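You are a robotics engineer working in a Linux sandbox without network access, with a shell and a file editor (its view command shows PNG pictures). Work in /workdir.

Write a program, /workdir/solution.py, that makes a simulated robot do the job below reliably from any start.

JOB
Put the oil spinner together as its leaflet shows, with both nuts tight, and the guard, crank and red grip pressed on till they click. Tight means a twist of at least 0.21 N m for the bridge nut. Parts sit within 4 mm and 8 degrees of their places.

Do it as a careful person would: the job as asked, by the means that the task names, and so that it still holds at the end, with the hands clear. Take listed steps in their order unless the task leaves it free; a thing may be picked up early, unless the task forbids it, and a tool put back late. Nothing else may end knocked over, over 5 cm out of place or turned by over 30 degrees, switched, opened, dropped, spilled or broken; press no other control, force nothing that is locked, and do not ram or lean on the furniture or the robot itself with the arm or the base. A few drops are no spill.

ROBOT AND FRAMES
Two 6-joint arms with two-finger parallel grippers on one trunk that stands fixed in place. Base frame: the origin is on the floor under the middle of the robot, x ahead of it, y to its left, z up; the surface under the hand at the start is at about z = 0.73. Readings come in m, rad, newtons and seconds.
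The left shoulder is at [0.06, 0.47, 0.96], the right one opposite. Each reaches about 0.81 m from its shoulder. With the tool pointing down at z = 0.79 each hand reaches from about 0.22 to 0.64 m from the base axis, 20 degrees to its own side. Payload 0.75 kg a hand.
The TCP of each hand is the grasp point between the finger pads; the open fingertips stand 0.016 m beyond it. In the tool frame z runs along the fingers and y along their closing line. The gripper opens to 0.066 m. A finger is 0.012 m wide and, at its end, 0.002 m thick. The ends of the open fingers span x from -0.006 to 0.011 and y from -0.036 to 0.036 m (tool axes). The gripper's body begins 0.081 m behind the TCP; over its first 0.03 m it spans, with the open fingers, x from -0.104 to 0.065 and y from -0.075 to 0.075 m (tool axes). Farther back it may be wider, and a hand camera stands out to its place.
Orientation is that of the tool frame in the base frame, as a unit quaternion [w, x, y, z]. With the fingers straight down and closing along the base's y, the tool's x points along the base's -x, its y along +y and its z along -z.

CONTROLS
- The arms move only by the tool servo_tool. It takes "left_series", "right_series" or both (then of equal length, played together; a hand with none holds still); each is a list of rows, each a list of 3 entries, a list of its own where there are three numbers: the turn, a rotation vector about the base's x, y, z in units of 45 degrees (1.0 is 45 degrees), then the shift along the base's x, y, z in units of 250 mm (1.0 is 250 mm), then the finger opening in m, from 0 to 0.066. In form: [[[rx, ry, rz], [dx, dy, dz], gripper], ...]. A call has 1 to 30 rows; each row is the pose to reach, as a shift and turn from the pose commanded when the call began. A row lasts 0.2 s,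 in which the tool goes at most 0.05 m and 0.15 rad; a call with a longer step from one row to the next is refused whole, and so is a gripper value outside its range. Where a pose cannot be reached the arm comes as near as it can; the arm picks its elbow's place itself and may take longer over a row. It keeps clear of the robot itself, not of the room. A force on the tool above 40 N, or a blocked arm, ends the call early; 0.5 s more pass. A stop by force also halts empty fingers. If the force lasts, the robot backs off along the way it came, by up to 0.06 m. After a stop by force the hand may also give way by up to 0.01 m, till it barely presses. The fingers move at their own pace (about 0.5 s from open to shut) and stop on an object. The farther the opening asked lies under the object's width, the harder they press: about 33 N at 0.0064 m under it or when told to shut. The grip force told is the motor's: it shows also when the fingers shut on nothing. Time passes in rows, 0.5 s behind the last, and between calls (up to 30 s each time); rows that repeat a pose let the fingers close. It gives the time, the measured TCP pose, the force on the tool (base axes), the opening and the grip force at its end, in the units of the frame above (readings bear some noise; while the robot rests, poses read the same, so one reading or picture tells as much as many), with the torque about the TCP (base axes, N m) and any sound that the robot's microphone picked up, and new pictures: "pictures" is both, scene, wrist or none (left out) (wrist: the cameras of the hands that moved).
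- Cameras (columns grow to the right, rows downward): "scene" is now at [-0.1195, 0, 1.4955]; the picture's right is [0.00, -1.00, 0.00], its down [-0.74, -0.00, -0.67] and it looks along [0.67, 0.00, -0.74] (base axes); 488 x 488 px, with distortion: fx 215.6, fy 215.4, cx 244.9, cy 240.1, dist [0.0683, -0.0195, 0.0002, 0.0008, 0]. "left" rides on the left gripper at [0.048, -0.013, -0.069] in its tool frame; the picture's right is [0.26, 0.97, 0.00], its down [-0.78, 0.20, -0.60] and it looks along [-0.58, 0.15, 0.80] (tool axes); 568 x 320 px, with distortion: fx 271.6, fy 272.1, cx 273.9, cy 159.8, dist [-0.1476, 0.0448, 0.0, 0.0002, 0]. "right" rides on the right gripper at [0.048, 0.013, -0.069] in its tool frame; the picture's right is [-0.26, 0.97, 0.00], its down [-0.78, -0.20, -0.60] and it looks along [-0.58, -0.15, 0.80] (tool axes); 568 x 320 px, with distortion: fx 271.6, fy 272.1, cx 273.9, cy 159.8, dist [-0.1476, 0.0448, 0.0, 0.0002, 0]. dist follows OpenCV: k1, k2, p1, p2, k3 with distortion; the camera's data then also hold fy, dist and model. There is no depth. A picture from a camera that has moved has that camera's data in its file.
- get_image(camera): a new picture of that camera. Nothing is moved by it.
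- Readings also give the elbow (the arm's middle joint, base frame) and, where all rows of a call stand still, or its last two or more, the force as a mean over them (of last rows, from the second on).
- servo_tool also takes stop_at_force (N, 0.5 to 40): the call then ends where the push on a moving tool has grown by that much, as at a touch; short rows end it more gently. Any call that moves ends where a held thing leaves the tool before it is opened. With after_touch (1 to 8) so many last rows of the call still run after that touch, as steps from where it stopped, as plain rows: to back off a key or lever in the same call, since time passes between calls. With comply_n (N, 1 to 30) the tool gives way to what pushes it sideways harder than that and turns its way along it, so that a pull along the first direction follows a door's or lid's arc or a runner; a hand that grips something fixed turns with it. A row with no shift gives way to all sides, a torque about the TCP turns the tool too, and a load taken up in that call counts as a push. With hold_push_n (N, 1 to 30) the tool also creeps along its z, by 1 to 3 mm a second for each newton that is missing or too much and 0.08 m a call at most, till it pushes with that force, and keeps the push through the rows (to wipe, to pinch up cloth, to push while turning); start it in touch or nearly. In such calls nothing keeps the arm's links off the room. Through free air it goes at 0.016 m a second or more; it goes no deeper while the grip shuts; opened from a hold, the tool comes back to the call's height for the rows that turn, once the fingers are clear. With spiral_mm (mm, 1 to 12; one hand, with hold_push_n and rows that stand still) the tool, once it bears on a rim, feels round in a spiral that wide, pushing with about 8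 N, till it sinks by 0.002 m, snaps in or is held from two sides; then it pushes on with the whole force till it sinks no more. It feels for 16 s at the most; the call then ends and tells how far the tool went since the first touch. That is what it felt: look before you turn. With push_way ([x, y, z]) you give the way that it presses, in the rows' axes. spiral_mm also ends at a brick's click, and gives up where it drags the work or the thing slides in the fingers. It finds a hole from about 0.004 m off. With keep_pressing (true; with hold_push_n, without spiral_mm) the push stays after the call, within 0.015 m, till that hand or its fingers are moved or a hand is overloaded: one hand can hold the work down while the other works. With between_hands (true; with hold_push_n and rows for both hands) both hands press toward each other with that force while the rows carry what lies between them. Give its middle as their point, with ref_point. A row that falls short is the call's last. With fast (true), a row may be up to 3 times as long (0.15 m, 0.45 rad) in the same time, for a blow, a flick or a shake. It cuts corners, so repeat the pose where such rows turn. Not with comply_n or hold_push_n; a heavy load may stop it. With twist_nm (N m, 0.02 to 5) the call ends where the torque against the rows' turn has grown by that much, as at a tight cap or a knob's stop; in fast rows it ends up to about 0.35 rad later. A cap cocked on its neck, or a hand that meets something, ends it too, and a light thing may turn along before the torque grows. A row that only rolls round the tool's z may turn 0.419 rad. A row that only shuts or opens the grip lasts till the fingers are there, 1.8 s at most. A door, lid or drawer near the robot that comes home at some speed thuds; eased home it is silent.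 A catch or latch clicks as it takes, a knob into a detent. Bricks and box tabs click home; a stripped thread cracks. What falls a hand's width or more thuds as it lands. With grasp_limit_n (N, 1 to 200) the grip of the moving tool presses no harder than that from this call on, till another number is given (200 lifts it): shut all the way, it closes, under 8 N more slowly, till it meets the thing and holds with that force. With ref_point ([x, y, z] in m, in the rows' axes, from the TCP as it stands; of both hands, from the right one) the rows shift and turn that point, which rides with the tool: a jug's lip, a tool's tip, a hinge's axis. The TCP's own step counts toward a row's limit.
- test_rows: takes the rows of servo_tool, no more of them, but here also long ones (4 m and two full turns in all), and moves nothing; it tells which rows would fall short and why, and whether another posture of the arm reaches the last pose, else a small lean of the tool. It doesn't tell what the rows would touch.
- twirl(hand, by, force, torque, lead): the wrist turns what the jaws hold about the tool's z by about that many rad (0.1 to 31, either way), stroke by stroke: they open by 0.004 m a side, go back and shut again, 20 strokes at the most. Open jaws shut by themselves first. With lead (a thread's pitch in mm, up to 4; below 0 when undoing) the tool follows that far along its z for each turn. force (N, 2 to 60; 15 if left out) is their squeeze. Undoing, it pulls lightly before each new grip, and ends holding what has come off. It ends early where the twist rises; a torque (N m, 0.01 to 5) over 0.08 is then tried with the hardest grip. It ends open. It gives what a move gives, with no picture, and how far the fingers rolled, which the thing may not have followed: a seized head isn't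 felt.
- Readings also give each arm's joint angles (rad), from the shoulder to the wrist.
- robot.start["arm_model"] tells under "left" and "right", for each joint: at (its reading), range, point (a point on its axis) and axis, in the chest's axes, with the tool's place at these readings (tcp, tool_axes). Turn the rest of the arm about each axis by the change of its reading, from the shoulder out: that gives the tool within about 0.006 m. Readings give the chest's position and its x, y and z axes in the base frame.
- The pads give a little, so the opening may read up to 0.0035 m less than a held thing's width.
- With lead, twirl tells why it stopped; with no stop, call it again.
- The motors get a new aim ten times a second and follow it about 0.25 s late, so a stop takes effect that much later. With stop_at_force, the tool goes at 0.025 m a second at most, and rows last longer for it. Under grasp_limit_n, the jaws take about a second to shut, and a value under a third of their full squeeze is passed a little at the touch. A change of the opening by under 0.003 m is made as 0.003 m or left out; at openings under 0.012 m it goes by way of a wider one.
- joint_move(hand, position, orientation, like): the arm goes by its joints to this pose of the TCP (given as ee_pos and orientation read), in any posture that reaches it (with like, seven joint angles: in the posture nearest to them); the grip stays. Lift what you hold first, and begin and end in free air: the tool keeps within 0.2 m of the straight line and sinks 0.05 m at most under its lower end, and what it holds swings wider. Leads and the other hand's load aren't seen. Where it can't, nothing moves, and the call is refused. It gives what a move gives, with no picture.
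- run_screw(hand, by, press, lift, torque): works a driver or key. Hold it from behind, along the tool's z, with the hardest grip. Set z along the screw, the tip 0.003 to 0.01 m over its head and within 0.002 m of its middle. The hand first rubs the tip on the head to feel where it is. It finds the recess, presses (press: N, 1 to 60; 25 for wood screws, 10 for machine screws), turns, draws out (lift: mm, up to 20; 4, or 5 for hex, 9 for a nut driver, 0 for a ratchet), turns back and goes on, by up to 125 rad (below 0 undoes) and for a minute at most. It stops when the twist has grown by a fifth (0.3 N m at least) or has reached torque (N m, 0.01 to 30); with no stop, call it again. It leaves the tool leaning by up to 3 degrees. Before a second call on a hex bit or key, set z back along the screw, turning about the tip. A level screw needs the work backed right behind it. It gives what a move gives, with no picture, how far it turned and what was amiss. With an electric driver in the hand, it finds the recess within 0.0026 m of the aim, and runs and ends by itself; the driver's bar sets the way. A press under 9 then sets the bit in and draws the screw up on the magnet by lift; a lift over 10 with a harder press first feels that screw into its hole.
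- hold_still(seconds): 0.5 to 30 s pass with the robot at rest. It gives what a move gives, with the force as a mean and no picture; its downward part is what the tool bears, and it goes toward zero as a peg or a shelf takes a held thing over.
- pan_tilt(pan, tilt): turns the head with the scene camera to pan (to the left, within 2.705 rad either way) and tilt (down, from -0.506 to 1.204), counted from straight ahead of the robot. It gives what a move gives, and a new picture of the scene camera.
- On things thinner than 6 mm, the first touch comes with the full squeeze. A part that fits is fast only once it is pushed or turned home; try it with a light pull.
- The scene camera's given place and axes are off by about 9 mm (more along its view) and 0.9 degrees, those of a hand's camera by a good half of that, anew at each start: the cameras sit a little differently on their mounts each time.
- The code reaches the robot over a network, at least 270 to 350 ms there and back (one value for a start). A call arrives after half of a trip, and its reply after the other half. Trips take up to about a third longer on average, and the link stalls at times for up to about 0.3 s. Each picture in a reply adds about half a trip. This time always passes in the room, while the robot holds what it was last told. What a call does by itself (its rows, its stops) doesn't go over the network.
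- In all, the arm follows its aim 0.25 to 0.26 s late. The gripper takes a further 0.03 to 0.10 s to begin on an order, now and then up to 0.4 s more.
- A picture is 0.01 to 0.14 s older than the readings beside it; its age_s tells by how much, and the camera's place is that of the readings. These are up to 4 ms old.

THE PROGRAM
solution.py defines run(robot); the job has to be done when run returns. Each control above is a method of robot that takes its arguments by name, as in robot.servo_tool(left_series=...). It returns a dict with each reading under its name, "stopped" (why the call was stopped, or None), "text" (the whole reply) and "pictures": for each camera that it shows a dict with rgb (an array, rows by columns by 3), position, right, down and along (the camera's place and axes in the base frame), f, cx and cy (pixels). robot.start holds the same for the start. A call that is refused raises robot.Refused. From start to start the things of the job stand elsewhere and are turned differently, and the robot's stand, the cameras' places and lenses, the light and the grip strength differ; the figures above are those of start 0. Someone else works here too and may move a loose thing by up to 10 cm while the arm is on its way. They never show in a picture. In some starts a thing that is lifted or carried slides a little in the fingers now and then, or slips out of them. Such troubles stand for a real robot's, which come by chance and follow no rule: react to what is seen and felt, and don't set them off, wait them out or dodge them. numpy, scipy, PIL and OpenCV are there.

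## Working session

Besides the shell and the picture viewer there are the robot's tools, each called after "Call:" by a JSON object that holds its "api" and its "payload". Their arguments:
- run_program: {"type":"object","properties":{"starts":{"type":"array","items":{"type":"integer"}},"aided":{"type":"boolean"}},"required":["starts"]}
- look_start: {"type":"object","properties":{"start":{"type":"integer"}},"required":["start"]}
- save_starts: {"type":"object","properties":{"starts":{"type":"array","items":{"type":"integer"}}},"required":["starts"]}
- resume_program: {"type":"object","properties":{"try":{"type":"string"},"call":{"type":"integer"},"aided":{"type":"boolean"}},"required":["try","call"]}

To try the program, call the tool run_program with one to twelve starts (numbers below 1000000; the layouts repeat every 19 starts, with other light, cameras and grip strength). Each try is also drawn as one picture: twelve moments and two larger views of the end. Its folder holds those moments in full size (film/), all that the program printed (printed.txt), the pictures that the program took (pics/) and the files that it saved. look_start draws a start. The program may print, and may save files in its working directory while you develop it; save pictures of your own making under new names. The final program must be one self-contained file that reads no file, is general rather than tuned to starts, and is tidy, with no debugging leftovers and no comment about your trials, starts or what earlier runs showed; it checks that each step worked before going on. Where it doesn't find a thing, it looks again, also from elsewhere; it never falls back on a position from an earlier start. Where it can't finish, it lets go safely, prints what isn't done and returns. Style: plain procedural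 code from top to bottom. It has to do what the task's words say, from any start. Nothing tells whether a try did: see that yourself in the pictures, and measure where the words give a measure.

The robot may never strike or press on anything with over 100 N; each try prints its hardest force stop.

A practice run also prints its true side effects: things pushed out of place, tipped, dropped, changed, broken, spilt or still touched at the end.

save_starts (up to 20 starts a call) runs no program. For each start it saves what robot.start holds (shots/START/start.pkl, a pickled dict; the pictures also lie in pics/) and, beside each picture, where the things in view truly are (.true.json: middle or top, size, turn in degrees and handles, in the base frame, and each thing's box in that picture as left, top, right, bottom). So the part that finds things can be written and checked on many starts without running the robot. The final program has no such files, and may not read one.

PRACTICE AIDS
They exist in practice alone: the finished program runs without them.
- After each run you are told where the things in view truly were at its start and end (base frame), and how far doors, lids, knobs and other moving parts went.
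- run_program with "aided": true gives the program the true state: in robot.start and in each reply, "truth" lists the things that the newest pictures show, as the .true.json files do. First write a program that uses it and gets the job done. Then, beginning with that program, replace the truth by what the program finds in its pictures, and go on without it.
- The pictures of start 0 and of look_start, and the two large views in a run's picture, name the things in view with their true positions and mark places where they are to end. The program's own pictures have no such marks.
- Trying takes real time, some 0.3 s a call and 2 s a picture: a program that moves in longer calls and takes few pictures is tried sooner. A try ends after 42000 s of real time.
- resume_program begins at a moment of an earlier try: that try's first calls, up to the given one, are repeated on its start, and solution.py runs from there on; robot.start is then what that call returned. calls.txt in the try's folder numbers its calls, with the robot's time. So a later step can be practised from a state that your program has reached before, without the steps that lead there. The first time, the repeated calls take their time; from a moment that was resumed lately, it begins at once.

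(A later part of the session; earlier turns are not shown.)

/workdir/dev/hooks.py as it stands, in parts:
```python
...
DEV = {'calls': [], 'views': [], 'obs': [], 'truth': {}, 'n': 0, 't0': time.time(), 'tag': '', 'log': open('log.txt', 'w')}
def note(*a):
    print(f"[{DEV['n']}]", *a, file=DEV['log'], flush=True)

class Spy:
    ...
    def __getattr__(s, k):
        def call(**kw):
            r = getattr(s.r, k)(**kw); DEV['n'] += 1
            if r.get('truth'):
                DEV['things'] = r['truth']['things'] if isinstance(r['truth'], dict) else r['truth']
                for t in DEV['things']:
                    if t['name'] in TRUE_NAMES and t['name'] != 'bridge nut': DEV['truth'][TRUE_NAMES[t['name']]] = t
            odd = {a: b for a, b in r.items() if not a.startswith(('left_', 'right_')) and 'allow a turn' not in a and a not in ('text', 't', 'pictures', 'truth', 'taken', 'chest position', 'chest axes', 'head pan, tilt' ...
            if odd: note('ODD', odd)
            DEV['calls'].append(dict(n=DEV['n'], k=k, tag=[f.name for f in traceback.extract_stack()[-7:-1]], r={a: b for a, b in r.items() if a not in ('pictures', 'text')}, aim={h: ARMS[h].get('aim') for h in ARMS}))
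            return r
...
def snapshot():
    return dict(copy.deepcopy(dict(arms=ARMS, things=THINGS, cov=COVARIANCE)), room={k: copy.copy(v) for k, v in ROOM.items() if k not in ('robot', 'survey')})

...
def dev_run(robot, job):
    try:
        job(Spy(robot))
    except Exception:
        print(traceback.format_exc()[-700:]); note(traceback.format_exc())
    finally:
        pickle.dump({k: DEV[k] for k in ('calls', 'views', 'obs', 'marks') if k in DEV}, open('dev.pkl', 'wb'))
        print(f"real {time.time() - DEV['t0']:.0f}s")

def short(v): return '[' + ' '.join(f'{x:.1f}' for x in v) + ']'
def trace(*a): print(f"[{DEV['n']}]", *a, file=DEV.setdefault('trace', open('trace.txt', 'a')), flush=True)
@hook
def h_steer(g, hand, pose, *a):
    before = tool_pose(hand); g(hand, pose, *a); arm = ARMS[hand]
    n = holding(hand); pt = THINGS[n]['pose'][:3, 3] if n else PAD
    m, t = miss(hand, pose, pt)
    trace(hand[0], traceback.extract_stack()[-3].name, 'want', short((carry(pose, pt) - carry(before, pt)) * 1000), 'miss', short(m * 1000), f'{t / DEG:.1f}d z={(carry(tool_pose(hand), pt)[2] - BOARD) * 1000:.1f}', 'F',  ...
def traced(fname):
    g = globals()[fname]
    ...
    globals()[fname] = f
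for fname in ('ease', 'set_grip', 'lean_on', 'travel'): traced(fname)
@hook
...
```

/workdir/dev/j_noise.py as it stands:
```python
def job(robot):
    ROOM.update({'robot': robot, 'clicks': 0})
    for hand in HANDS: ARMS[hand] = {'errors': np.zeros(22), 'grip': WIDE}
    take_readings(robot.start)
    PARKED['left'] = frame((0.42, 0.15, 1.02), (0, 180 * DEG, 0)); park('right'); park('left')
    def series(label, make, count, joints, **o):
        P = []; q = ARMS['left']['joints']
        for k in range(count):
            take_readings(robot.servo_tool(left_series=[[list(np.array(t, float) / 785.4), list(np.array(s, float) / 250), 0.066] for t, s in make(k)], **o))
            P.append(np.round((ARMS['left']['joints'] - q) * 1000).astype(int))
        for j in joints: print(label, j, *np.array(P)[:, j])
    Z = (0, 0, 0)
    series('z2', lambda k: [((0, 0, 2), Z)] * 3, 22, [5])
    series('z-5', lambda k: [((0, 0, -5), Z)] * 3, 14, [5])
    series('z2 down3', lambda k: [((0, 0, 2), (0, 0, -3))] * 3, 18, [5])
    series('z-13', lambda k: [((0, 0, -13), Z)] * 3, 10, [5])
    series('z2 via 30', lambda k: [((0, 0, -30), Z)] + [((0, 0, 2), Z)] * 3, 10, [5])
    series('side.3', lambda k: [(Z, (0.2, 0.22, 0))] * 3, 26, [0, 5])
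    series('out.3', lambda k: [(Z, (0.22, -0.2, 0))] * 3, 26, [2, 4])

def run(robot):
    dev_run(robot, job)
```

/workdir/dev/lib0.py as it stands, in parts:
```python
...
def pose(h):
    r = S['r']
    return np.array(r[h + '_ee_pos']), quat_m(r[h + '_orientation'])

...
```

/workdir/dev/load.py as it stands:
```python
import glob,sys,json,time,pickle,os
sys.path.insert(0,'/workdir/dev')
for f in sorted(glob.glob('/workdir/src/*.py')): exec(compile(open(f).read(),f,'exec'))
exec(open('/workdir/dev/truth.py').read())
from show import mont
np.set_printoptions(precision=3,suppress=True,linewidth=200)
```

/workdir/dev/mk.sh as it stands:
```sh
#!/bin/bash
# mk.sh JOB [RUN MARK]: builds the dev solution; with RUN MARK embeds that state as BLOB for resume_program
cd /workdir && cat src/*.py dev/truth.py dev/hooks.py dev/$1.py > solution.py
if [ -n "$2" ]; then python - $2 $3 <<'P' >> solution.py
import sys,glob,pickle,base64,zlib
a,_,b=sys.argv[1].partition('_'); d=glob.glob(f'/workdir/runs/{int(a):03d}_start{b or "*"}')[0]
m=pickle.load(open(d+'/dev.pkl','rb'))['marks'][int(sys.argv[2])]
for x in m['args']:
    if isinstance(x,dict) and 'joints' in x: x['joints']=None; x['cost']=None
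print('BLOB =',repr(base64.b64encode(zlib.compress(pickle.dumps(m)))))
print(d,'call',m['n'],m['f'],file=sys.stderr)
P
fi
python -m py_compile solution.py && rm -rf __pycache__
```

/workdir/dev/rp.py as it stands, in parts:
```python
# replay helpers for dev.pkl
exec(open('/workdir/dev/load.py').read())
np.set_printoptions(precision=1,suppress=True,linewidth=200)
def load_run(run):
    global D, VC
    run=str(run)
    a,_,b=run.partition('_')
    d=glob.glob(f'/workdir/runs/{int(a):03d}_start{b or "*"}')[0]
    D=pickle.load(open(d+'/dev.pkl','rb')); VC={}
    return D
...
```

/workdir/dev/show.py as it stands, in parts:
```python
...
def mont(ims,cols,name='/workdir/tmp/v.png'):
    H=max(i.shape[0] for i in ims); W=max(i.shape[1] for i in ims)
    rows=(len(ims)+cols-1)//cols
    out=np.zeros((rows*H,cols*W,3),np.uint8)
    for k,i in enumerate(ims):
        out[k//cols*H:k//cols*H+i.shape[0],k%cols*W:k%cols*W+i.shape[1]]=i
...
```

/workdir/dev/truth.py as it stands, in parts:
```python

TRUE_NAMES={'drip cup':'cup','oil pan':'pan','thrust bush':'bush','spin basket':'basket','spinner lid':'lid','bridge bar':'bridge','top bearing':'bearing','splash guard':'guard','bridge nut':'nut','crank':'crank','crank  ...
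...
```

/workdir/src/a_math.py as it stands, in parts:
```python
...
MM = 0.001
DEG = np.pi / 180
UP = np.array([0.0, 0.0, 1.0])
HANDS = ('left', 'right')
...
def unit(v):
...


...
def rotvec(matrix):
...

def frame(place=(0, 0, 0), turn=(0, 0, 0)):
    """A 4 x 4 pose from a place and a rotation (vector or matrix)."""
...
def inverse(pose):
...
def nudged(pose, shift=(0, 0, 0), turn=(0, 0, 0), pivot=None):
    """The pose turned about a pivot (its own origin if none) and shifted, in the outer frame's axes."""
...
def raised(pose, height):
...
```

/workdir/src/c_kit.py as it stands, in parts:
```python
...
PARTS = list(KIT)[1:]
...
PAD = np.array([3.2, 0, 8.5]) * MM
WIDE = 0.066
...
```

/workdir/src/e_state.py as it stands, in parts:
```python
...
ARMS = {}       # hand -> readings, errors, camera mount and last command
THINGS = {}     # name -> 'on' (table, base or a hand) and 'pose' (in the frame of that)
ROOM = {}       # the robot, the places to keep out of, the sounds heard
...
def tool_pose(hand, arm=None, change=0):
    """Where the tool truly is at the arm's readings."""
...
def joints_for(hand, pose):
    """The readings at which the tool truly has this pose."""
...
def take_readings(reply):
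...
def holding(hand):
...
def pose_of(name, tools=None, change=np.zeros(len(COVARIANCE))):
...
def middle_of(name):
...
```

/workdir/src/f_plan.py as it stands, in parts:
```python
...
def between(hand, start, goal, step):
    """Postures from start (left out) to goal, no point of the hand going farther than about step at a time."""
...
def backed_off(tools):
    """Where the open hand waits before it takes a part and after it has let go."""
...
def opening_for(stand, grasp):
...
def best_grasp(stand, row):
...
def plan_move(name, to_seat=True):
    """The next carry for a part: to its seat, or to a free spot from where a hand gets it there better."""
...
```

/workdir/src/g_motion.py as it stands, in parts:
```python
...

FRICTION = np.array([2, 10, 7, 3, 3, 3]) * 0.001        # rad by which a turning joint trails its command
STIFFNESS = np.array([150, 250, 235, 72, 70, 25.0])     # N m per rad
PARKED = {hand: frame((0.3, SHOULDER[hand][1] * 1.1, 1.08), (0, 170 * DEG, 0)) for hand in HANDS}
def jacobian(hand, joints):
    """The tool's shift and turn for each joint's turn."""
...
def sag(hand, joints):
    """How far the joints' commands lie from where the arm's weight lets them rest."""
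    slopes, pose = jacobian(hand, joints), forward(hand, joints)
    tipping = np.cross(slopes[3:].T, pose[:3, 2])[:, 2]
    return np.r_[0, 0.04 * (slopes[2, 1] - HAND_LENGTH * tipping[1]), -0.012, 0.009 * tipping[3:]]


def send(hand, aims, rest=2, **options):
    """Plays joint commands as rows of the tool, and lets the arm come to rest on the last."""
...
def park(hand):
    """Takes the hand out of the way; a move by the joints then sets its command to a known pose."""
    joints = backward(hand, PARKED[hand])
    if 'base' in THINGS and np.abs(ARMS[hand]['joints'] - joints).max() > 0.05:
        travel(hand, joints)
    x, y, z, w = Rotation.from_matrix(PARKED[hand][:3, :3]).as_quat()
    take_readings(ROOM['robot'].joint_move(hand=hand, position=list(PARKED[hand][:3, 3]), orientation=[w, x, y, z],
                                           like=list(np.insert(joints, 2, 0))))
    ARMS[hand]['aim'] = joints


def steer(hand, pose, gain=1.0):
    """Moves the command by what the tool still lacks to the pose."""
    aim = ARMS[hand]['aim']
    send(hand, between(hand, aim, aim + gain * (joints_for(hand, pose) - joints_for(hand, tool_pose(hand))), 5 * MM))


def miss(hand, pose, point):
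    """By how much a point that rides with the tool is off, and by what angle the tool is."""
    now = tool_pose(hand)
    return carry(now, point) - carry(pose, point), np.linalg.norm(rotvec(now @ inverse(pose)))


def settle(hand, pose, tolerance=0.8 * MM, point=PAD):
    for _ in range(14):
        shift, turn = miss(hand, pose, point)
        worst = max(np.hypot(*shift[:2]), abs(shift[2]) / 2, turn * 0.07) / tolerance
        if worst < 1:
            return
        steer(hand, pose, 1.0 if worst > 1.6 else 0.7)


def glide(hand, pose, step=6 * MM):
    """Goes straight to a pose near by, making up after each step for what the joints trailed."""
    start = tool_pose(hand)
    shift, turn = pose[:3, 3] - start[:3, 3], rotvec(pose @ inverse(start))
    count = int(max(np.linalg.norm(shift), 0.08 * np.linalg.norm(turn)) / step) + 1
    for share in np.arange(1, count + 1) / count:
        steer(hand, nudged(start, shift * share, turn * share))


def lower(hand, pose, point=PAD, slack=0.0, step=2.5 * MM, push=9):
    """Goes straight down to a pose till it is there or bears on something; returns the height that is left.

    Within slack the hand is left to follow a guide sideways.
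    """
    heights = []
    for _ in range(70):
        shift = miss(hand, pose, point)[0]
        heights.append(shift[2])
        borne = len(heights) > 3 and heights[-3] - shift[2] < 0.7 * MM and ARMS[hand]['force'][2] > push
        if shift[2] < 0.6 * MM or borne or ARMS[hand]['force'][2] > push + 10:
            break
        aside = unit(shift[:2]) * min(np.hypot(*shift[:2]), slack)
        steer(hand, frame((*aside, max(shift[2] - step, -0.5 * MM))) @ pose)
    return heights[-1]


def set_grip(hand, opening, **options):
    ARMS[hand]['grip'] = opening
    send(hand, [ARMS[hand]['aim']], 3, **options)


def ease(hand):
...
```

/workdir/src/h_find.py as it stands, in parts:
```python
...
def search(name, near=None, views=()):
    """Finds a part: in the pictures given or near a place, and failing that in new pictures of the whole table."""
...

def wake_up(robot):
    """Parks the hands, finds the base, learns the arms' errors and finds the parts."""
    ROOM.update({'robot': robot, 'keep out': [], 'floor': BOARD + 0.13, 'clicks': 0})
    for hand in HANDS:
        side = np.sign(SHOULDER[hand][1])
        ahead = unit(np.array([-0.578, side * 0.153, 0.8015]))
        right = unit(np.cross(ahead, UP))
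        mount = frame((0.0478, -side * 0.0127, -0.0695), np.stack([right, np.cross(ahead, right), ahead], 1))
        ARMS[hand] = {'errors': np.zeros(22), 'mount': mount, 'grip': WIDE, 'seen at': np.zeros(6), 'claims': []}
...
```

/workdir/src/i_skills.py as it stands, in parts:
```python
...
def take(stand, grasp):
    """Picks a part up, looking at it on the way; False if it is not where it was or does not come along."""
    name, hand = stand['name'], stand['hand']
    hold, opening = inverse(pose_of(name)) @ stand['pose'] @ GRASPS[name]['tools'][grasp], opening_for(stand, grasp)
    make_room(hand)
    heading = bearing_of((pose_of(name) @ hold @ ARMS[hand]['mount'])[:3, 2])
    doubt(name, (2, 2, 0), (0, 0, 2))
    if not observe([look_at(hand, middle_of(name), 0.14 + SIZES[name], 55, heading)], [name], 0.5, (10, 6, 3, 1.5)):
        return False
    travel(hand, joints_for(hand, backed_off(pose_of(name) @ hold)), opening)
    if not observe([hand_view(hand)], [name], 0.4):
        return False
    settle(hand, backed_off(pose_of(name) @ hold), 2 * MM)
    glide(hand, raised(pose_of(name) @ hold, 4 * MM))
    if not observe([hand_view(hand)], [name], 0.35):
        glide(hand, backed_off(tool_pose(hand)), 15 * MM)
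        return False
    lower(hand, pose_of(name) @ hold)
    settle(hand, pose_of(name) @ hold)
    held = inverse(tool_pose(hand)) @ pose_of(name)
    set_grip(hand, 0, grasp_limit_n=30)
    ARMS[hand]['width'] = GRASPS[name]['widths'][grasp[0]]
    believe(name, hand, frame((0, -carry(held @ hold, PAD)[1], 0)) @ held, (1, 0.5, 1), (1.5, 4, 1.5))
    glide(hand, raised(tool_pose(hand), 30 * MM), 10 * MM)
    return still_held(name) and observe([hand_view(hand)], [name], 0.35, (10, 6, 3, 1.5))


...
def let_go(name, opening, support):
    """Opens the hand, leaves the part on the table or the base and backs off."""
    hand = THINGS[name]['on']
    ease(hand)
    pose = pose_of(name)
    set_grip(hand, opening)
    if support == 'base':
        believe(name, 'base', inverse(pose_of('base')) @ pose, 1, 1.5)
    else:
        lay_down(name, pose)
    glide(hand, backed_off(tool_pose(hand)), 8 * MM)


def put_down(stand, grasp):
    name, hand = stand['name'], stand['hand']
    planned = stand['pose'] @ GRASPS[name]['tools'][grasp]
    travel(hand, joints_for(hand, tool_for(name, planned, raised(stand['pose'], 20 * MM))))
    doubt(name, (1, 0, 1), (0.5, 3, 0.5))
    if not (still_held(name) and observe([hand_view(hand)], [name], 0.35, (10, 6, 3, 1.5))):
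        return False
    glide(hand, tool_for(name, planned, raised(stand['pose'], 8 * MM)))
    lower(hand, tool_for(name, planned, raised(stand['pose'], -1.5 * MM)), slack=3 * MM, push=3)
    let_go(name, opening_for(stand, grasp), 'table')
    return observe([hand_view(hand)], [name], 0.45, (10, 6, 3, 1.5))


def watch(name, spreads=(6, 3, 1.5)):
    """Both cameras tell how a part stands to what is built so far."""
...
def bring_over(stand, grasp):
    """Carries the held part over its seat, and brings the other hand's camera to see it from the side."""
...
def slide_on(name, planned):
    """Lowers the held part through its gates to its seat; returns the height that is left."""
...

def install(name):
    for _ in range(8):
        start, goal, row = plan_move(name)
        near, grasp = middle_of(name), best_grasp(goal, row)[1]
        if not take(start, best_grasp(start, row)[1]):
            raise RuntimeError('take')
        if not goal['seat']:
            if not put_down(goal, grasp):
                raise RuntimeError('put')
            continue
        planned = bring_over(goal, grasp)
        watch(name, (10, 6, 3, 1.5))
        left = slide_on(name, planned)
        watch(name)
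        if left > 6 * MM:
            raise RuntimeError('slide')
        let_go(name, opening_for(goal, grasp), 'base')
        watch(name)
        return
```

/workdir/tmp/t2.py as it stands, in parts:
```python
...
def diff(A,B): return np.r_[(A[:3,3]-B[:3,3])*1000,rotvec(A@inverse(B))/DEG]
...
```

Call:
{"api": "resume_program", "payload": {"try": "015_start0", "call": 1}}

```text
start 0: the program ran to its end; ended at 187 s after 128 calls; force stops 0; side effects: none; picture: runs/016_start0/film.png
truly, at the start (base frame, m): drip cup middle [0.434, 0.447, 0.751], turned 114.0 degrees; oil pan middle [0.273, 0.248, 0.752], turned -180.0 degrees; thrust bush middle [0.32, 0.446, 0.745], turned 177.0 degrees; spin basket middle [0.239, -0.172, 0.797], turned -167.0 degrees; spinner lid middle [0.443, -0.195, 0.75], turned -90.0 degrees; bridge bar middle [0.238, 0.02, 0.744], turned -90.0 degrees; top bearing middle [0.497, 0.422, 0.748], turned -14.0 degrees; splash guard middle [0.438, 0.265, 0.771], turned 81.0 degrees; bridge nut middle [0.248, -0.305, 0.745], turned -90.0 degrees; bridge nut middle [0.299, -0.417, 0.742], turned -20.0 degrees; crank middle [0.317, -0.289, 0.752], turned 147.0 degrees; crank grip middle [0.517, -0.344, 0.749], turned 26.0 degrees; spinner base middle [0.409, 0.02, 0.827], turned -90.0 degrees; beige work board middle [0.358, 0.02, 0.738], turned -90.0 degrees; spinner leaflet middle [0.662, 0.054, 0.863], turned -91.0 degrees
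truly, at the end (base frame, m): drip cup middle [0.434, 0.447, 0.751], turned 114.0 degrees; oil pan middle [0.273, 0.248, 0.752], turned -180.0 degrees; thrust bush middle [0.32, 0.446, 0.745], turned 177.0 degrees; spin basket middle [0.239, -0.172, 0.797], turned -167.0 degrees; spinner lid middle [0.443, -0.195, 0.75], turned -90.0 degrees; bridge bar middle [0.238, 0.02, 0.744], turned -90.0 degrees; top bearing middle [0.497, 0.422, 0.748], turned -14.0 degrees; splash guard middle [0.438, 0.265, 0.771], turned 81.0 degrees; bridge nut middle [0.248, -0.305, 0.745], turned -90.0 degrees; bridge nut middle [0.299, -0.417, 0.742], turned -20.0 degrees; crank middle [0.317, -0.289, 0.752], turned 147.0 degrees; crank grip middle [0.517, -0.344, 0.749], turned 26.0 degrees; spinner base middle [0.409, 0.02, 0.827], turned -90.0 degrees; beige work board middle [0.358, 0.02, 0.738], turned -90.0 degrees; spinner leaflet middle [0.662, 0.054, 0.863], turned -91.0 degrees; bag spout middle [0.478, -0.505, 0.763], turned -90.0 degrees
z2 5 2 2 10 10 10 10 19 19 19 21 21 21 26 26 26 36 36 36 36 42 42 42
z-5 5 0 -4 -4 -9 -13 -21 -25 -33 -33 -46 -46 -51 -58 -61
z2 down3 5 0 0 0 0 3 3 3 12 12 12 12 19 19 19 19 24 24 24
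z-13 5 -5 -17 -33 -44 -56 -70 -82 -94 -110 -122
z2 via 30 5 -5 -7 -2 0 3 3 14 12 14 10
side.3 0 0 0 0 0 0 0 0 -2 -5 -5 -5 -5 -5 -5 -7 -7 -7 -9 -9 -9 -9 -10 -10 -12 -12 -12
side.3 5 0 0 0 0 0 0 0 0 -1 -1 -1 -3 -3 -3 -3 -3 -3 -5 -5 -5 -5 -7 -7 -8 -8 -8
out.3 2 0 0 -1 -10 -10 -10 -10 -17 -17 -17 -17 -17 -17 -19 -22 -22 -22 -26 -35 -35 -38 -38 -38 -42 -42 -47
out.3 4 0 0 2 5 5 5 5 9 9 9 9 9 9 9 9 9 9 10 14 14 16 16 16 17 17 21
real 103s
```

```bash
cd /workdir && cat > /tmp/a.py <<'E'
__name__='x'
exec(open('/workdir/dev/rp.py').read())
load_run(16)
C=[c['r'] for c in D['calls'] if c['k']=='servo_tool']
k=0
for lab,n in (('z2',22),('z-5',14),('z2d',18),('z-13',10),('via',10),('side',26),('out',26)):
    S=C[k:k+n]; k+=n
    if lab in('side','out'):
        d=np.array([.67,.74,0]) if lab=='side' else np.array([.74,-.67,0])
        print(lab,'F',*[f"{np.dot(r.get('left_mean force',r['left_ft_force']),d):.1f}" for r in S])
        print(lab,'p',*[f"{np.dot(np.array(r['left_ee_pos'])-S[0]['left_ee_pos'],d)*1000:.1f}" for r in S])
    else: print(lab,*[int(r['left_wrist_torque'][2]*100) for r in S])
print(C[5]['text'][:900])
E
python /tmp/a.py
```

```text
z2 1 1 -4 -1 -2 0 0 3 1 -5 -2 0 0 1 -4 4 -5 -2 0 0 1 0
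z-5 0 1 2 -1 -1 3 2 5 -1 0 3 5 -1 6
z2d -2 -1 0 -3 1 0 -5 0 1 -1 -4 2 1 1 4 -3 -1 1
z-13 0 -1 2 -5 2 -1 -1 3 0 2
via -3 0 -2 -3 1 -3 3 1 -2 3
side F -0.0 -0.1 -0.3 -0.3 0.2 -0.4 -0.2 -0.5 0.1 -0.4 -0.1 -0.1 0.2 -0.5 -0.3 -0.1 -0.1 -0.3 -0.3 -0.2 0.1 -0.6 -0.4 -0.0 -0.2 0.0
side p 0.0 0.0 0.1 0.1 0.1 0.4 0.4 1.3 2.5 2.5 2.6 3.1 3.1 3.1 3.6 3.6 3.6 4.1 4.1 4.5 4.5 5.0 5.0 6.3 6.3 6.3
out F -5.0 -5.3 -8.4 -8.4 -8.8 -8.6 -8.4 -8.1 -8.9 -8.4 -8.6 -8.3 -8.5 -8.5 -8.4 -8.5 -8.7 -8.8 -8.7 -8.9 -8.6 -8.8 -8.3 -8.8 -8.7 -8.6
out p 0.0 0.0 0.3 1.6 1.6 1.6 1.6 3.1 3.1 3.1 3.1 3.1 3.1 3.5 4.0 4.0 4.0 4.3 5.7 5.7 6.3 6.3 6.3 7.1 7.1 7.4Traceback (most recent call last):
  File "/tmp/a.py", line 13, in <module>
    print(C[5]['text'][:900])
          ~~~~^^^^^^^^
KeyError: 'text'
```

```bash
cd /workdir && python - <<'E'
p='dev/j_noise.py'; s=open(p).read()
a=s.index("    series('z2'"); b=s.index("def run(")
s=s[:a]+'''    series('z1', lambda k: [((0, 0, 1), Z)] * 2, 50, [5])
    series('z-1', lambda k: [((0, 0, -1), Z)] * 2, 50, [5])
    series('z1 long', lambda k: [((0, 0, 2), Z)] * 12, 16, [5])
    series('z+-20', lambda k: [((0, 0, 20 * (-1) ** k), Z)] * 3, 12, [5])
    print(robot.servo_tool(left_series=[[[0, 0, 0.001], [0, 0, 0.001], 0.066]] * 3)['text'][:700])

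'''+s[b:]
open(p,'w').write(s)
E
dev/mk.sh j_noise
```

```text
(no output)
```

Call:
{"api": "resume_program", "payload": {"try": "015_start0", "call": 1}}

```text
start 0: the program ran to its end; ended at 199 s after 131 calls; force stops 0; side effects: none; picture: runs/017_start0/film.png
truly, at the start (base frame, m): drip cup middle [0.434, 0.447, 0.751], turned 114.0 degrees; oil pan middle [0.273, 0.248, 0.752], turned -180.0 degrees; thrust bush middle [0.32, 0.446, 0.745], turned 177.0 degrees; spin basket middle [0.239, -0.172, 0.797], turned -167.0 degrees; spinner lid middle [0.443, -0.195, 0.75], turned -90.0 degrees; bridge bar middle [0.238, 0.02, 0.744], turned -90.0 degrees; top bearing middle [0.497, 0.422, 0.748], turned -14.0 degrees; splash guard middle [0.438, 0.265, 0.771], turned 81.0 degrees; bridge nut middle [0.248, -0.305, 0.745], turned -90.0 degrees; bridge nut middle [0.299, -0.417, 0.742], turned -20.0 degrees; crank middle [0.317, -0.289, 0.752], turned 147.0 degrees; crank grip middle [0.517, -0.344, 0.749], turned 26.0 degrees; spinner base middle [0.409, 0.02, 0.827], turned -90.0 degrees; beige work board middle [0.358, 0.02, 0.738], turned -90.0 degrees; spinner leaflet middle [0.662, 0.054, 0.863], turned -91.0 degrees
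truly, at the end (base frame, m): drip cup middle [0.434, 0.447, 0.751], turned 114.0 degrees; oil pan middle [0.273, 0.248, 0.752], turned -180.0 degrees; thrust bush middle [0.32, 0.446, 0.745], turned 177.0 degrees; spin basket middle [0.239, -0.172, 0.797], turned -167.0 degrees; spinner lid middle [0.443, -0.195, 0.75], turned -90.0 degrees; bridge bar middle [0.238, 0.02, 0.744], turned -90.0 degrees; top bearing middle [0.497, 0.422, 0.748], turned -14.0 degrees; splash guard middle [0.438, 0.265, 0.771], turned 81.0 degrees; bridge nut middle [0.248, -0.305, 0.745], turned -90.0 degrees; bridge nut middle [0.299, -0.417, 0.742], turned -20.0 degrees; crank middle [0.317, -0.289, 0.752], turned 147.0 degrees; crank grip middle [0.517, -0.344, 0.749], turned 26.0 degrees; spinner base middle [0.409, 0.02, 0.827], turned -90.0 degrees; beige work board middle [0.358, 0.02, 0.738], turned -90.0 degrees; spinner leaflet middle [0.662, 0.054, 0.863], turned -91.0 degrees; bag spout middle [0.478, -0.505, 0.763], turned -90.0 degrees
z1 5 2 2 2 2 7 7 7 7 9 9 9 17 17 19 19 19 19 19 19 23 24 24 24 24 24 24 33 33 33 33 33 33 36 38 38 38 40 40 40 40 49 49 49 49 49 50 50 57 57 57
z-1 5 0 0 0 0 0 0 -8 -8 -8 -8 -8 -8 -8 -8 -15 -15 -15 -15 -15 -15 -21 -21 -21 -21 -21 -21 -26 -26 -28 -28 -28 -28 -29 -29 -29 -38 -38 -38 -38 -38 -38 -38 -43 -43 -43 -43 -43 -43 -48 -48
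z1 long 5 0 0 0 0 0 7 7 7 7 14 14 14 17 19 19 22
z+-20 5 19 2 18 7 25 9 21 7 21 9 26 11
t: 198.6
left_ee_pos: [0.4199, 0.1505, 1.0127]
left_orientation: [-0.006, -0.019, 1.0, 0.006]
left_ft_force: [-0.3, 0.9, -0.2]
left_mean force: [-0.98, 1.0, 0.09]
left_wrist_torque: [0.0, -0.08, 0.01]
left_opening: 0.066
left_finger_force: 0.0
left_joint angles: [0.726, 0.454, 0.0, 1.087, 0.0, 1.618, 0.763]
left_elbow: [0.198, 0.347, 1.2038]
right_ee_pos: [0.3005, -0.5167, 1.0765]
right_orientation: [0.078, 0.002, 0.997, 0.002]
right_ft_force: [4.2, -0.2, 1.5]
right_mean force: [4.02, -0.65, 2.85]
right_wrist_torque: [-0.03, 0.18, -0.01]
right_opening: 0.066
right_finger_force: 0.0
right_joint angles: [-0.222, -0.476, 0.0, 1.981, 0.037, 1.487, -0.22]
right_elbow: [-0.0228, -0.451, 1.2541]
le
real 94s
```

```bash
cd /workdir && cat > dev/j_noise.py <<'E'

def job(robot):
    ROOM.update({'robot': robot, 'clicks': 0})
    for hand in HANDS: ARMS[hand] = {'errors': np.zeros(22), 'grip': WIDE}
    take_readings(robot.start)
    PARKED['left'] = frame((0.42, 0.15, 0.99), (0, 170 * DEG, 0)); park('right'); park('left')
    hand = 'left'; arm = ARMS[hand]; home = tool_pose(hand)
    W = np.array([2, 12, 6, 2, 2, 1]) * 0.001; c = np.zeros(6); REC = []
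    for variant in ('plain', 'roll', 'both'):
        rng = np.random.default_rng(1); E = []
        for k in range(36):
            target = nudged(home, rng.normal(0, 1.3 * MM, 3)); q0 = arm['joints']
            e = joints_for(hand, target) - joints_for(hand, tool_pose(hand)); s = np.clip(e / 0.0015, -1, 1)
            mid = q0 + e + W * s; aim = mid + sag(hand, q0) + c
            roll = np.eye(6)[5] * 0.018
            rows = {'plain': [aim], 'roll': [aim + roll, aim], 'both': [aim - np.eye(6)[1] * 0.006 * np.sign(s[1]), aim + roll, aim]}[variant]
            send(hand, rows, 1)
            off = np.clip(q0, mid - W, mid + W) - arm['joints']; c = c + 0.4 * off
            E.append(np.r_[miss(hand, target, PAD)[0], off] * 1000); REC.append((aim - q0 - sag(hand, q0), arm['joints'] - q0))
        print(variant, np.sqrt((np.array(E)[6:] ** 2).mean(0)), c * 1000)
    np.save('rec.npy', np.array(REC))

def run(robot):
    dev_run(robot, job)
E
dev/mk.sh j_noise
cat > dev/p_band.py <<'E'
exec(open('/workdir/dev/load.py').read())
R=np.load(glob.glob(f'/workdir/runs/{int(sys.argv[1]):03d}_*')[0]+'/rec.npy')*1000; n=int(sys.argv[2])
ims=[]
for j in range(6):
    im=np.full((300,500,3),255,np.uint8); cv2.line(im,(250,0),(250,400),(0,0,0)); cv2.line(im,(0,150),(500,150),(0,0,0)); cv2.line(im,(100,300),(400,0),(200,200,200))
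    for k in range(-30,31,10): cv2.line(im,(250+9*k,146),(250+9*k,154),(0,0,0))
    for i,(a,b) in enumerate(R[:,:2,j]): cv2.circle(im,(int(250+9*a),int(150-9*b)),2,[(0,0,255),(0,160,0),(255,0,0)][i//n],-1)
    cv2.putText(im,f'joint {j}',(3,14),0,0.45,(0,0,0)); ims.append(im)
mont(ims,3)
E
```

```text
(no output)
```

Call:
{"api": "resume_program", "payload": {"try": "015_start0", "call": 1}}

```text
start 0: the program ran to its end; ended at 160 s after 110 calls; force stops 0; side effects: none; picture: runs/018_start0/film.png
truly, at the start (base frame, m): drip cup middle [0.434, 0.447, 0.751], turned 114.0 degrees; oil pan middle [0.273, 0.248, 0.752], turned -180.0 degrees; thrust bush middle [0.32, 0.446, 0.745], turned 177.0 degrees; spin basket middle [0.239, -0.172, 0.797], turned -167.0 degrees; spinner lid middle [0.443, -0.195, 0.75], turned -90.0 degrees; bridge bar middle [0.238, 0.02, 0.744], turned -90.0 degrees; top bearing middle [0.497, 0.422, 0.748], turned -14.0 degrees; splash guard middle [0.438, 0.265, 0.771], turned 81.0 degrees; bridge nut middle [0.248, -0.305, 0.745], turned -90.0 degrees; bridge nut middle [0.299, -0.417, 0.742], turned -20.0 degrees; crank middle [0.317, -0.289, 0.752], turned 147.0 degrees; crank grip middle [0.517, -0.344, 0.749], turned 26.0 degrees; spinner base middle [0.409, 0.02, 0.827], turned -90.0 degrees; beige work board middle [0.358, 0.02, 0.738], turned -90.0 degrees; spinner leaflet middle [0.662, 0.054, 0.863], turned -91.0 degrees
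truly, at the end (base frame, m): drip cup middle [0.434, 0.447, 0.751], turned 114.0 degrees; oil pan middle [0.273, 0.248, 0.752], turned -180.0 degrees; thrust bush middle [0.32, 0.446, 0.745], turned 177.0 degrees; spin basket middle [0.239, -0.172, 0.797], turned -167.0 degrees; spinner lid middle [0.443, -0.195, 0.75], turned -90.0 degrees; bridge bar middle [0.238, 0.02, 0.744], turned -90.0 degrees; top bearing middle [0.497, 0.422, 0.748], turned -14.0 degrees; splash guard middle [0.438, 0.265, 0.771], turned 81.0 degrees; bridge nut middle [0.248, -0.305, 0.745], turned -90.0 degrees; bridge nut middle [0.299, -0.417, 0.742], turned -20.0 degrees; crank middle [0.317, -0.289, 0.752], turned 147.0 degrees; crank grip middle [0.517, -0.344, 0.749], turned 26.0 degrees; spinner base middle [0.409, 0.02, 0.827], turned -90.0 degrees; beige work board middle [0.358, 0.02, 0.738], turned -90.0 degrees; spinner leaflet middle [0.662, 0.054, 0.863], turned -91.0 degrees; bag spout middle [0.478, -0.505, 0.763], turned -90.0 degrees
plain [0.7 0.8 0.9 1.9 3.3 3.8 2.1 3.2 3.1] [ 0.9 -0.2  4.3 -0.2  1.7  0.6]
roll [0.8 0.7 1.2 1.8 2.3 4.4 1.6 3.6 3.6] [-1.3  0.9  3.9  1.3  0.3 -4.5]
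both [0.7 0.6 1.1 1.3 2.9 3.8 1.9 2.8 3.6] [-1.6  0.1  3.   0.1  1.1 -1.8]
real 86s
```

```bash
cd /workdir
python - <<'E'
p='src/g_motion.py'; s=open(p).read()
s=s.replace("FRICTION = np.array([2, 10, 7, 3, 3, 3]) * 0.001 ","FRICTION = np.array([2, 12, 6, 2, 2, 2]) * 0.001 ")
s=s.replace("-0.012, 0.009 * tipping[3:]]","-0.008, 0.009 * tipping[3:]] + ARMS[hand]['bias']")
s=s.replace("""    ARMS[hand]['aim'] = joints
""","""    ARMS[hand].update(aim=joints, bias=np.zeros(6))
""")
a=s.index("def steer("); b=s.index("def miss(")
s=s[:a]+'''def steer(hand, pose, push=0.0, point=PAD, learn=1.0):
    """One straight move to a pose near by; each joint is led by its play, and bent for a downward push at a point.

    What the joints then lack is learnt as their bias.
    """
    arm, start = ARMS[hand], tool_pose(hand)
    shift, turn = pose[:3, 3] - start[:3, 3], rotvec(pose @ inverse(start))
    shares = np.linspace(0, 1, int(max(np.linalg.norm(shift), 0.08 * np.linalg.norm(turn)) / (5 * MM)) + 2)
    follow(hand, [nudged(start, shift * share, turn * share) for share in shares[1:]], push, point, learn)


def follow(hand, poses, push=0.0, point=PAD, learn=1.0, **options):
    arm, start = ARMS[hand], tool_pose(hand)
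    path = joints_for(hand, np.array([start] + poses))
    path += arm['joints'] - path[0]
    leads = FRICTION * np.clip(np.diff(path, axis=0) / 0.0015, -1, 1)
    wrench = -push * np.r_[UP, np.cross(start[:3, :3] @ point, UP)]
    aims = [joints + lead + sag(hand, joints) + jacobian(hand, joints).T @ wrench / STIFFNESS
            for joints, lead in list(zip(path, np.r_[leads[:1], leads]))[len(poses) == 1:]]
    send(hand, [aim for a, b in zip([arm['aim']] + aims, aims) for aim in between(hand, a, b, 38 * MM)], 1, **options)
    lack = np.clip(path[-2], path[-1] + leads[-1] - FRICTION, path[-1] + leads[-1] + FRICTION) - arm['joints']
    arm['bias'] = arm['bias'] + learn * np.clip(lack, -0.008, 0.008) * (0.25, 0.4, 0.35, 0.15, 0.15, 0.15)


'''+s[b:]
a=s.index("def settle(");
s=s[:a]+'''def settle(hand, pose, tolerance=0.8 * MM, point=PAD):
    for count in range(10):
        shift, turn = miss(hand, pose, point)
        if max(np.hypot(*shift[:2]), abs(shift[2]) / 2, turn * 0.07) < tolerance * (1 + 0.1 * count):
            return
        steer(hand, pose)


def glide(hand, pose, step=20 * MM):
    """Goes straight to a pose near by, making up after each step for what the joints trailed."""
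    start = tool_pose(hand)
    shift, turn = pose[:3, 3] - start[:3, 3], rotvec(pose @ inverse(start))
    count = int(max(np.linalg.norm(shift), 0.08 * np.linalg.norm(turn)) / step) + 1
    for share in np.arange(1, count + 1) / count:
        steer(hand, nudged(start, shift * share, turn * share))


def lower(hand, pose, point=PAD, slack=0.0, most=9):
    """Goes straight down to a pose till it is there or bears on something with so many newtons; returns what is left.

    Within slack the hand is left to follow a guide sideways.
    """
    push, step, shift = 0, 3 * MM, miss(hand, pose, point)[0]
    for _ in range(50):
        if shift[2] < 0.6 * MM or push > most:
            break
        aside = unit(shift[:2]) * min(np.hypot(*shift[:2]), slack)
        drop = min(step, shift[2] + 0.3 * MM)
        steer(hand, frame((*aside, shift[2] - drop)) @ pose, push, point, 0.6 * (push == 0))
        before, shift = shift[2], miss(hand, pose, point)[0]
        push, step = (0, min(step + 1 * MM, 7 * MM)) if before - shift[2] > 0.35 * drop + 0.1 * MM * push else (push + 3, 2 * MM)
    return shift[2]


def set_grip(hand, opening, **options):
    ARMS[hand]['grip'] = opening
    send(hand, [ARMS[hand]['aim']], 3, **options)


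def ease(hand):
    """Takes the push out of the arm, so that it stays where it is when it comes free."""
    arm = ARMS[hand]
    send(hand, between(hand, arm['aim'], arm['joints'] + sag(hand, arm['joints']), 8 * MM), 1)
'''
s=s.replace('''    arm, start = ARMS[hand], tool_pose(hand)
    shift, turn = pose''','''    start = tool_pose(hand)
    shift, turn = pose''')
s=s.replace('''    """One straight move to a pose near by; each joint is led by its play, and bent for a downward push at a point.

    What the joints then lack is learnt as their bias.
    """
''','''    """One straight move to a pose near by."""
''').replace('''def follow(hand, poses, push=0.0, point=PAD, learn=1.0, **options):
''','''def follow(hand, poses, push=0.0, point=PAD, learn=1.0, **options):
    """Takes the tool through poses; each joint is led by its play, and bent for a downward push at a point.

    What the joints then lack is learnt as their bias.
    """
''')
open(p,'w').write(s)

p='src/i_skills.py'; s=open(p).read()
s=s.replace("""    settle(hand, backed_off(pose_of(name) @ hold), 2 * MM)
    glide(hand, raised(pose_of(name) @ hold, 4 * MM))""","""    settle(hand, backed_off(pose_of(name) @ hold), 3 * MM)
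    glide(hand, raised(pose_of(name) @ hold, 4 * MM), 14 * MM)""")
s=s.replace("""    lower(hand, pose_of(name) @ hold)
    settle(hand, pose_of(name) @ hold)
""","""    settle(hand, pose_of(name) @ hold)
""")
s=s.replace("set_grip(hand, 0, grasp_limit_n=30)","set_grip(hand, 0)")
s=s.replace("glide(hand, raised(tool_pose(hand), 30 * MM), 10 * MM)","glide(hand, raised(tool_pose(hand), 30 * MM))")
s=s.replace("glide(hand, backed_off(tool_pose(hand)), 8 * MM)","glide(hand, backed_off(tool_pose(hand)), 22 * MM)")
s=s.replace("slack=3 * MM, push=3)","slack=3 * MM, most=0)")
s=s.replace("""                    if not take(""","XX")
a=s.index("def install(")
s=s[:a]+'''def recover(name, near):
    """Gets both hands clear after a mishap and finds the part again."""
    for hand in HANDS:
        if holding(hand):
            near = middle_of(name)
            THINGS.pop(name)
            set_grip(hand, min(ARMS[hand]['width'] + 12 * MM, WIDE))
            glide(hand, backed_off(tool_pose(hand)))
            park(hand)
    search(name, near)


def install(name, to_seat=True):
    for _ in range(5):
        start, goal, row = plan_move(name, to_seat)
        near, grasp = middle_of(name), best_grasp(goal, row)[1]
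        try:
            taken = take(start, best_grasp(start, row)[1])
        except RuntimeError:
            taken = False
        if not taken:
            recover(name, near)
            continue
        if not goal['seat']:
            if not put_down(goal, grasp):
                raise RuntimeError('put')
            if not to_seat:
                return
            continue
        planned = bring_over(goal, grasp)
        watch(name, (10, 6, 3, 1.5))
        left = slide_on(name, planned)
        watch(name)
        if left > 6 * MM:
            raise RuntimeError('slide')
        let_go(name, opening_for(goal, grasp), 'base')
        watch(name)
        return
    raise RuntimeError('install')
'''
open(p,'w').write(s)

p='dev/hooks.py'; s=open(p).read()
s=s.replace("('ease', 'set_grip', 'lean_on', 'travel')","('ease', 'set_grip')")
s=s.replace("""def h_steer(g, hand, pose, *a):
    before = tool_pose(hand); g(hand, pose, *a)""","""def h_steer(g, hand, pose, *a, **k):
    before = tool_pose(hand); g(hand, pose, *a, **k)""")
s=s.replace("""'F', short(arm['force']), 'lag', np.round((arm['aim'] - arm['joints'] - sag(hand, arm['joints'])) * 1000).astype(int))
def traced""","""'F', short(arm['force']), f'push {a[0]}' if a and a[0] else '')
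def traced""")
s=s.replace("if odd: note('ODD', odd)","if odd: note('ODD', str(odd)[:170]); trace('ODD', str(odd)[:100])")
s=s.replace("""                    if t['name'] in TRUE_NAMES and t['name'] != 'bridge nut': DEV['truth'][TRUE_NAMES[t['name']]] = t
""","""                    if t['name'] in TRUE_NAMES and t['name'] != 'bridge nut':
                        n = TRUE_NAMES[t['name']]; old = DEV['truth'].get(n); DEV['truth'][n] = t
                        if old and THINGS.get(n, {}).get('on') not in HANDS and np.linalg.norm(np.subtract(old['centre'], t['centre'])) > 0.0035: note('MOVED', n, old['centre'], t['centre'], 'tilt', t['tilt'])
""")
s=s.replace("print(traceback.format_exc()[-700:])","print(traceback.format_exc()[-300:])")
open(p,'w').write(s)
E
cat > dev/j_a.py <<'E'

def job(robot):
    wake_up(robot)
    install('grip', False)
    for name in PARTS[:5]:
        install(name)
    DEV['marks'].append(dict(n=DEV['n'], f='end', args=[], state=snapshot())); note(f"mark{len(DEV['marks']) - 1} end")

def run(robot):
    dev_run(robot, job)
E
sed 's/    wake_up(robot)/    resume_state(robot, BLOB)\n    for hand in HANDS: ARMS[hand].setdefault("bias", np.zeros(6))/' dev/j_a.py > dev/j_b.py; dev/mk.sh j_b 14 0
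cat > dev/lg.sh <<'E'
#!/bin/bash
# lg.sh RUN [from] : short log
d=$(ls -d /workdir/runs/$(printf %03d ${1%%_*})_start$([[ $1 == *_* ]] && echo ${1##*_} || echo '*') | head -1)
awk -v f=${2:-0} -v t=${3:-99999} '/^\[/{n=substr($1,2)+0; if(n>=f && n<=t) print}' $d/log.txt | sed -E 's/ [0-9.]+s / /; s/\[ +/[/g; s/  +/ /g; s/(ok [a-z ]+:[0-9.]+)( [a-z ]+:0\.[6-9][0-9])+/\1/' | cut -c1-190
E
cat > dev/tr.sh <<'E'
#!/bin/bash
d=$(ls -d /workdir/runs/$(printf %03d ${1%%_*})_start$([[ $1 == *_* ]] && echo ${1##*_} || echo '*') | head -1)
awk -v f=${2:-0} -v t=${3:-99999} '/^\[/{n=substr($1,2)+0; if(n>=f && n<=t) print}' $d/trace.txt | sed -E 's/\[ +/[/g; s/  +/ /g' | cut -c1-150
E
chmod +x dev/*.sh
```

```text
/workdir/runs/014_start0 call 93 install
```

Call:
{"api": "resume_program", "payload": {"try": "014_start0", "call": 93, "aided": true}}

```text
start 0: the program ran to its end; ended at 858 s after 322 calls; force stops 0; side effects: none; picture: runs/019_start0/film.png
truly, at the start (base frame, m): drip cup middle [0.434, 0.447, 0.751], turned 114.0 degrees; oil pan middle [0.273, 0.248, 0.752], turned -180.0 degrees; thrust bush middle [0.32, 0.446, 0.745], turned 177.0 degrees; spin basket middle [0.239, -0.172, 0.797], turned -167.0 degrees; spinner lid middle [0.443, -0.195, 0.75], turned -90.0 degrees; bridge bar middle [0.238, 0.02, 0.744], turned -90.0 degrees; top bearing middle [0.497, 0.422, 0.748], turned -14.0 degrees; splash guard middle [0.438, 0.265, 0.771], turned 81.0 degrees; bridge nut middle [0.248, -0.305, 0.745], turned -90.0 degrees; bridge nut middle [0.299, -0.417, 0.742], turned -20.0 degrees; crank middle [0.317, -0.289, 0.752], turned 147.0 degrees; crank grip middle [0.517, -0.344, 0.749], turned 26.0 degrees; spinner base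 middle [0.409, 0.02, 0.827], turned -90.0 degrees; beige work board middle [0.358, 0.02, 0.738], turned -90.0 degrees; spinner leaflet middle [0.662, 0.054, 0.863], turned -91.0 degrees
truly, at the end (base frame, m): drip cup middle [0.336, 0.02, 0.763], turned 113.0 degrees; oil pan middle [0.42, 0.02, 0.796], turned -89.0 degrees; spin basket middle [0.433, 0.02, 0.869], turned 133.0 degrees; spinner lid middle [0.443, -0.195, 0.75], turned -90.0 degrees; bridge bar middle [0.238, 0.02, 0.744], turned -90.0 degrees; top bearing middle [0.497, 0.422, 0.748], turned -14.0 degrees; splash guard middle [0.433, 0.02, 0.836], turned 32.0 degrees; bridge nut middle [0.248, -0.305, 0.745], turned -90.0 degrees; bridge nut middle [0.299, -0.417, 0.742], turned -21.0 degrees; crank middle [0.317, -0.289, 0.752], turned 147.0 degrees; crank grip middle [0.341, -0.136, 0.754], turned 118.0 degrees; spinner base middle [0.409, 0.02, 0.827], turned -90.0 degrees; beige work board middle [0.358, 0.02, 0.738], turned -90.0 degrees; spinner leaflet middle [0.662, 0.054, 0.863], turned -91.0 degrees; bag spout middle [0.478, -0.505, 0.763], turned -90.0 degrees
real 860s
```

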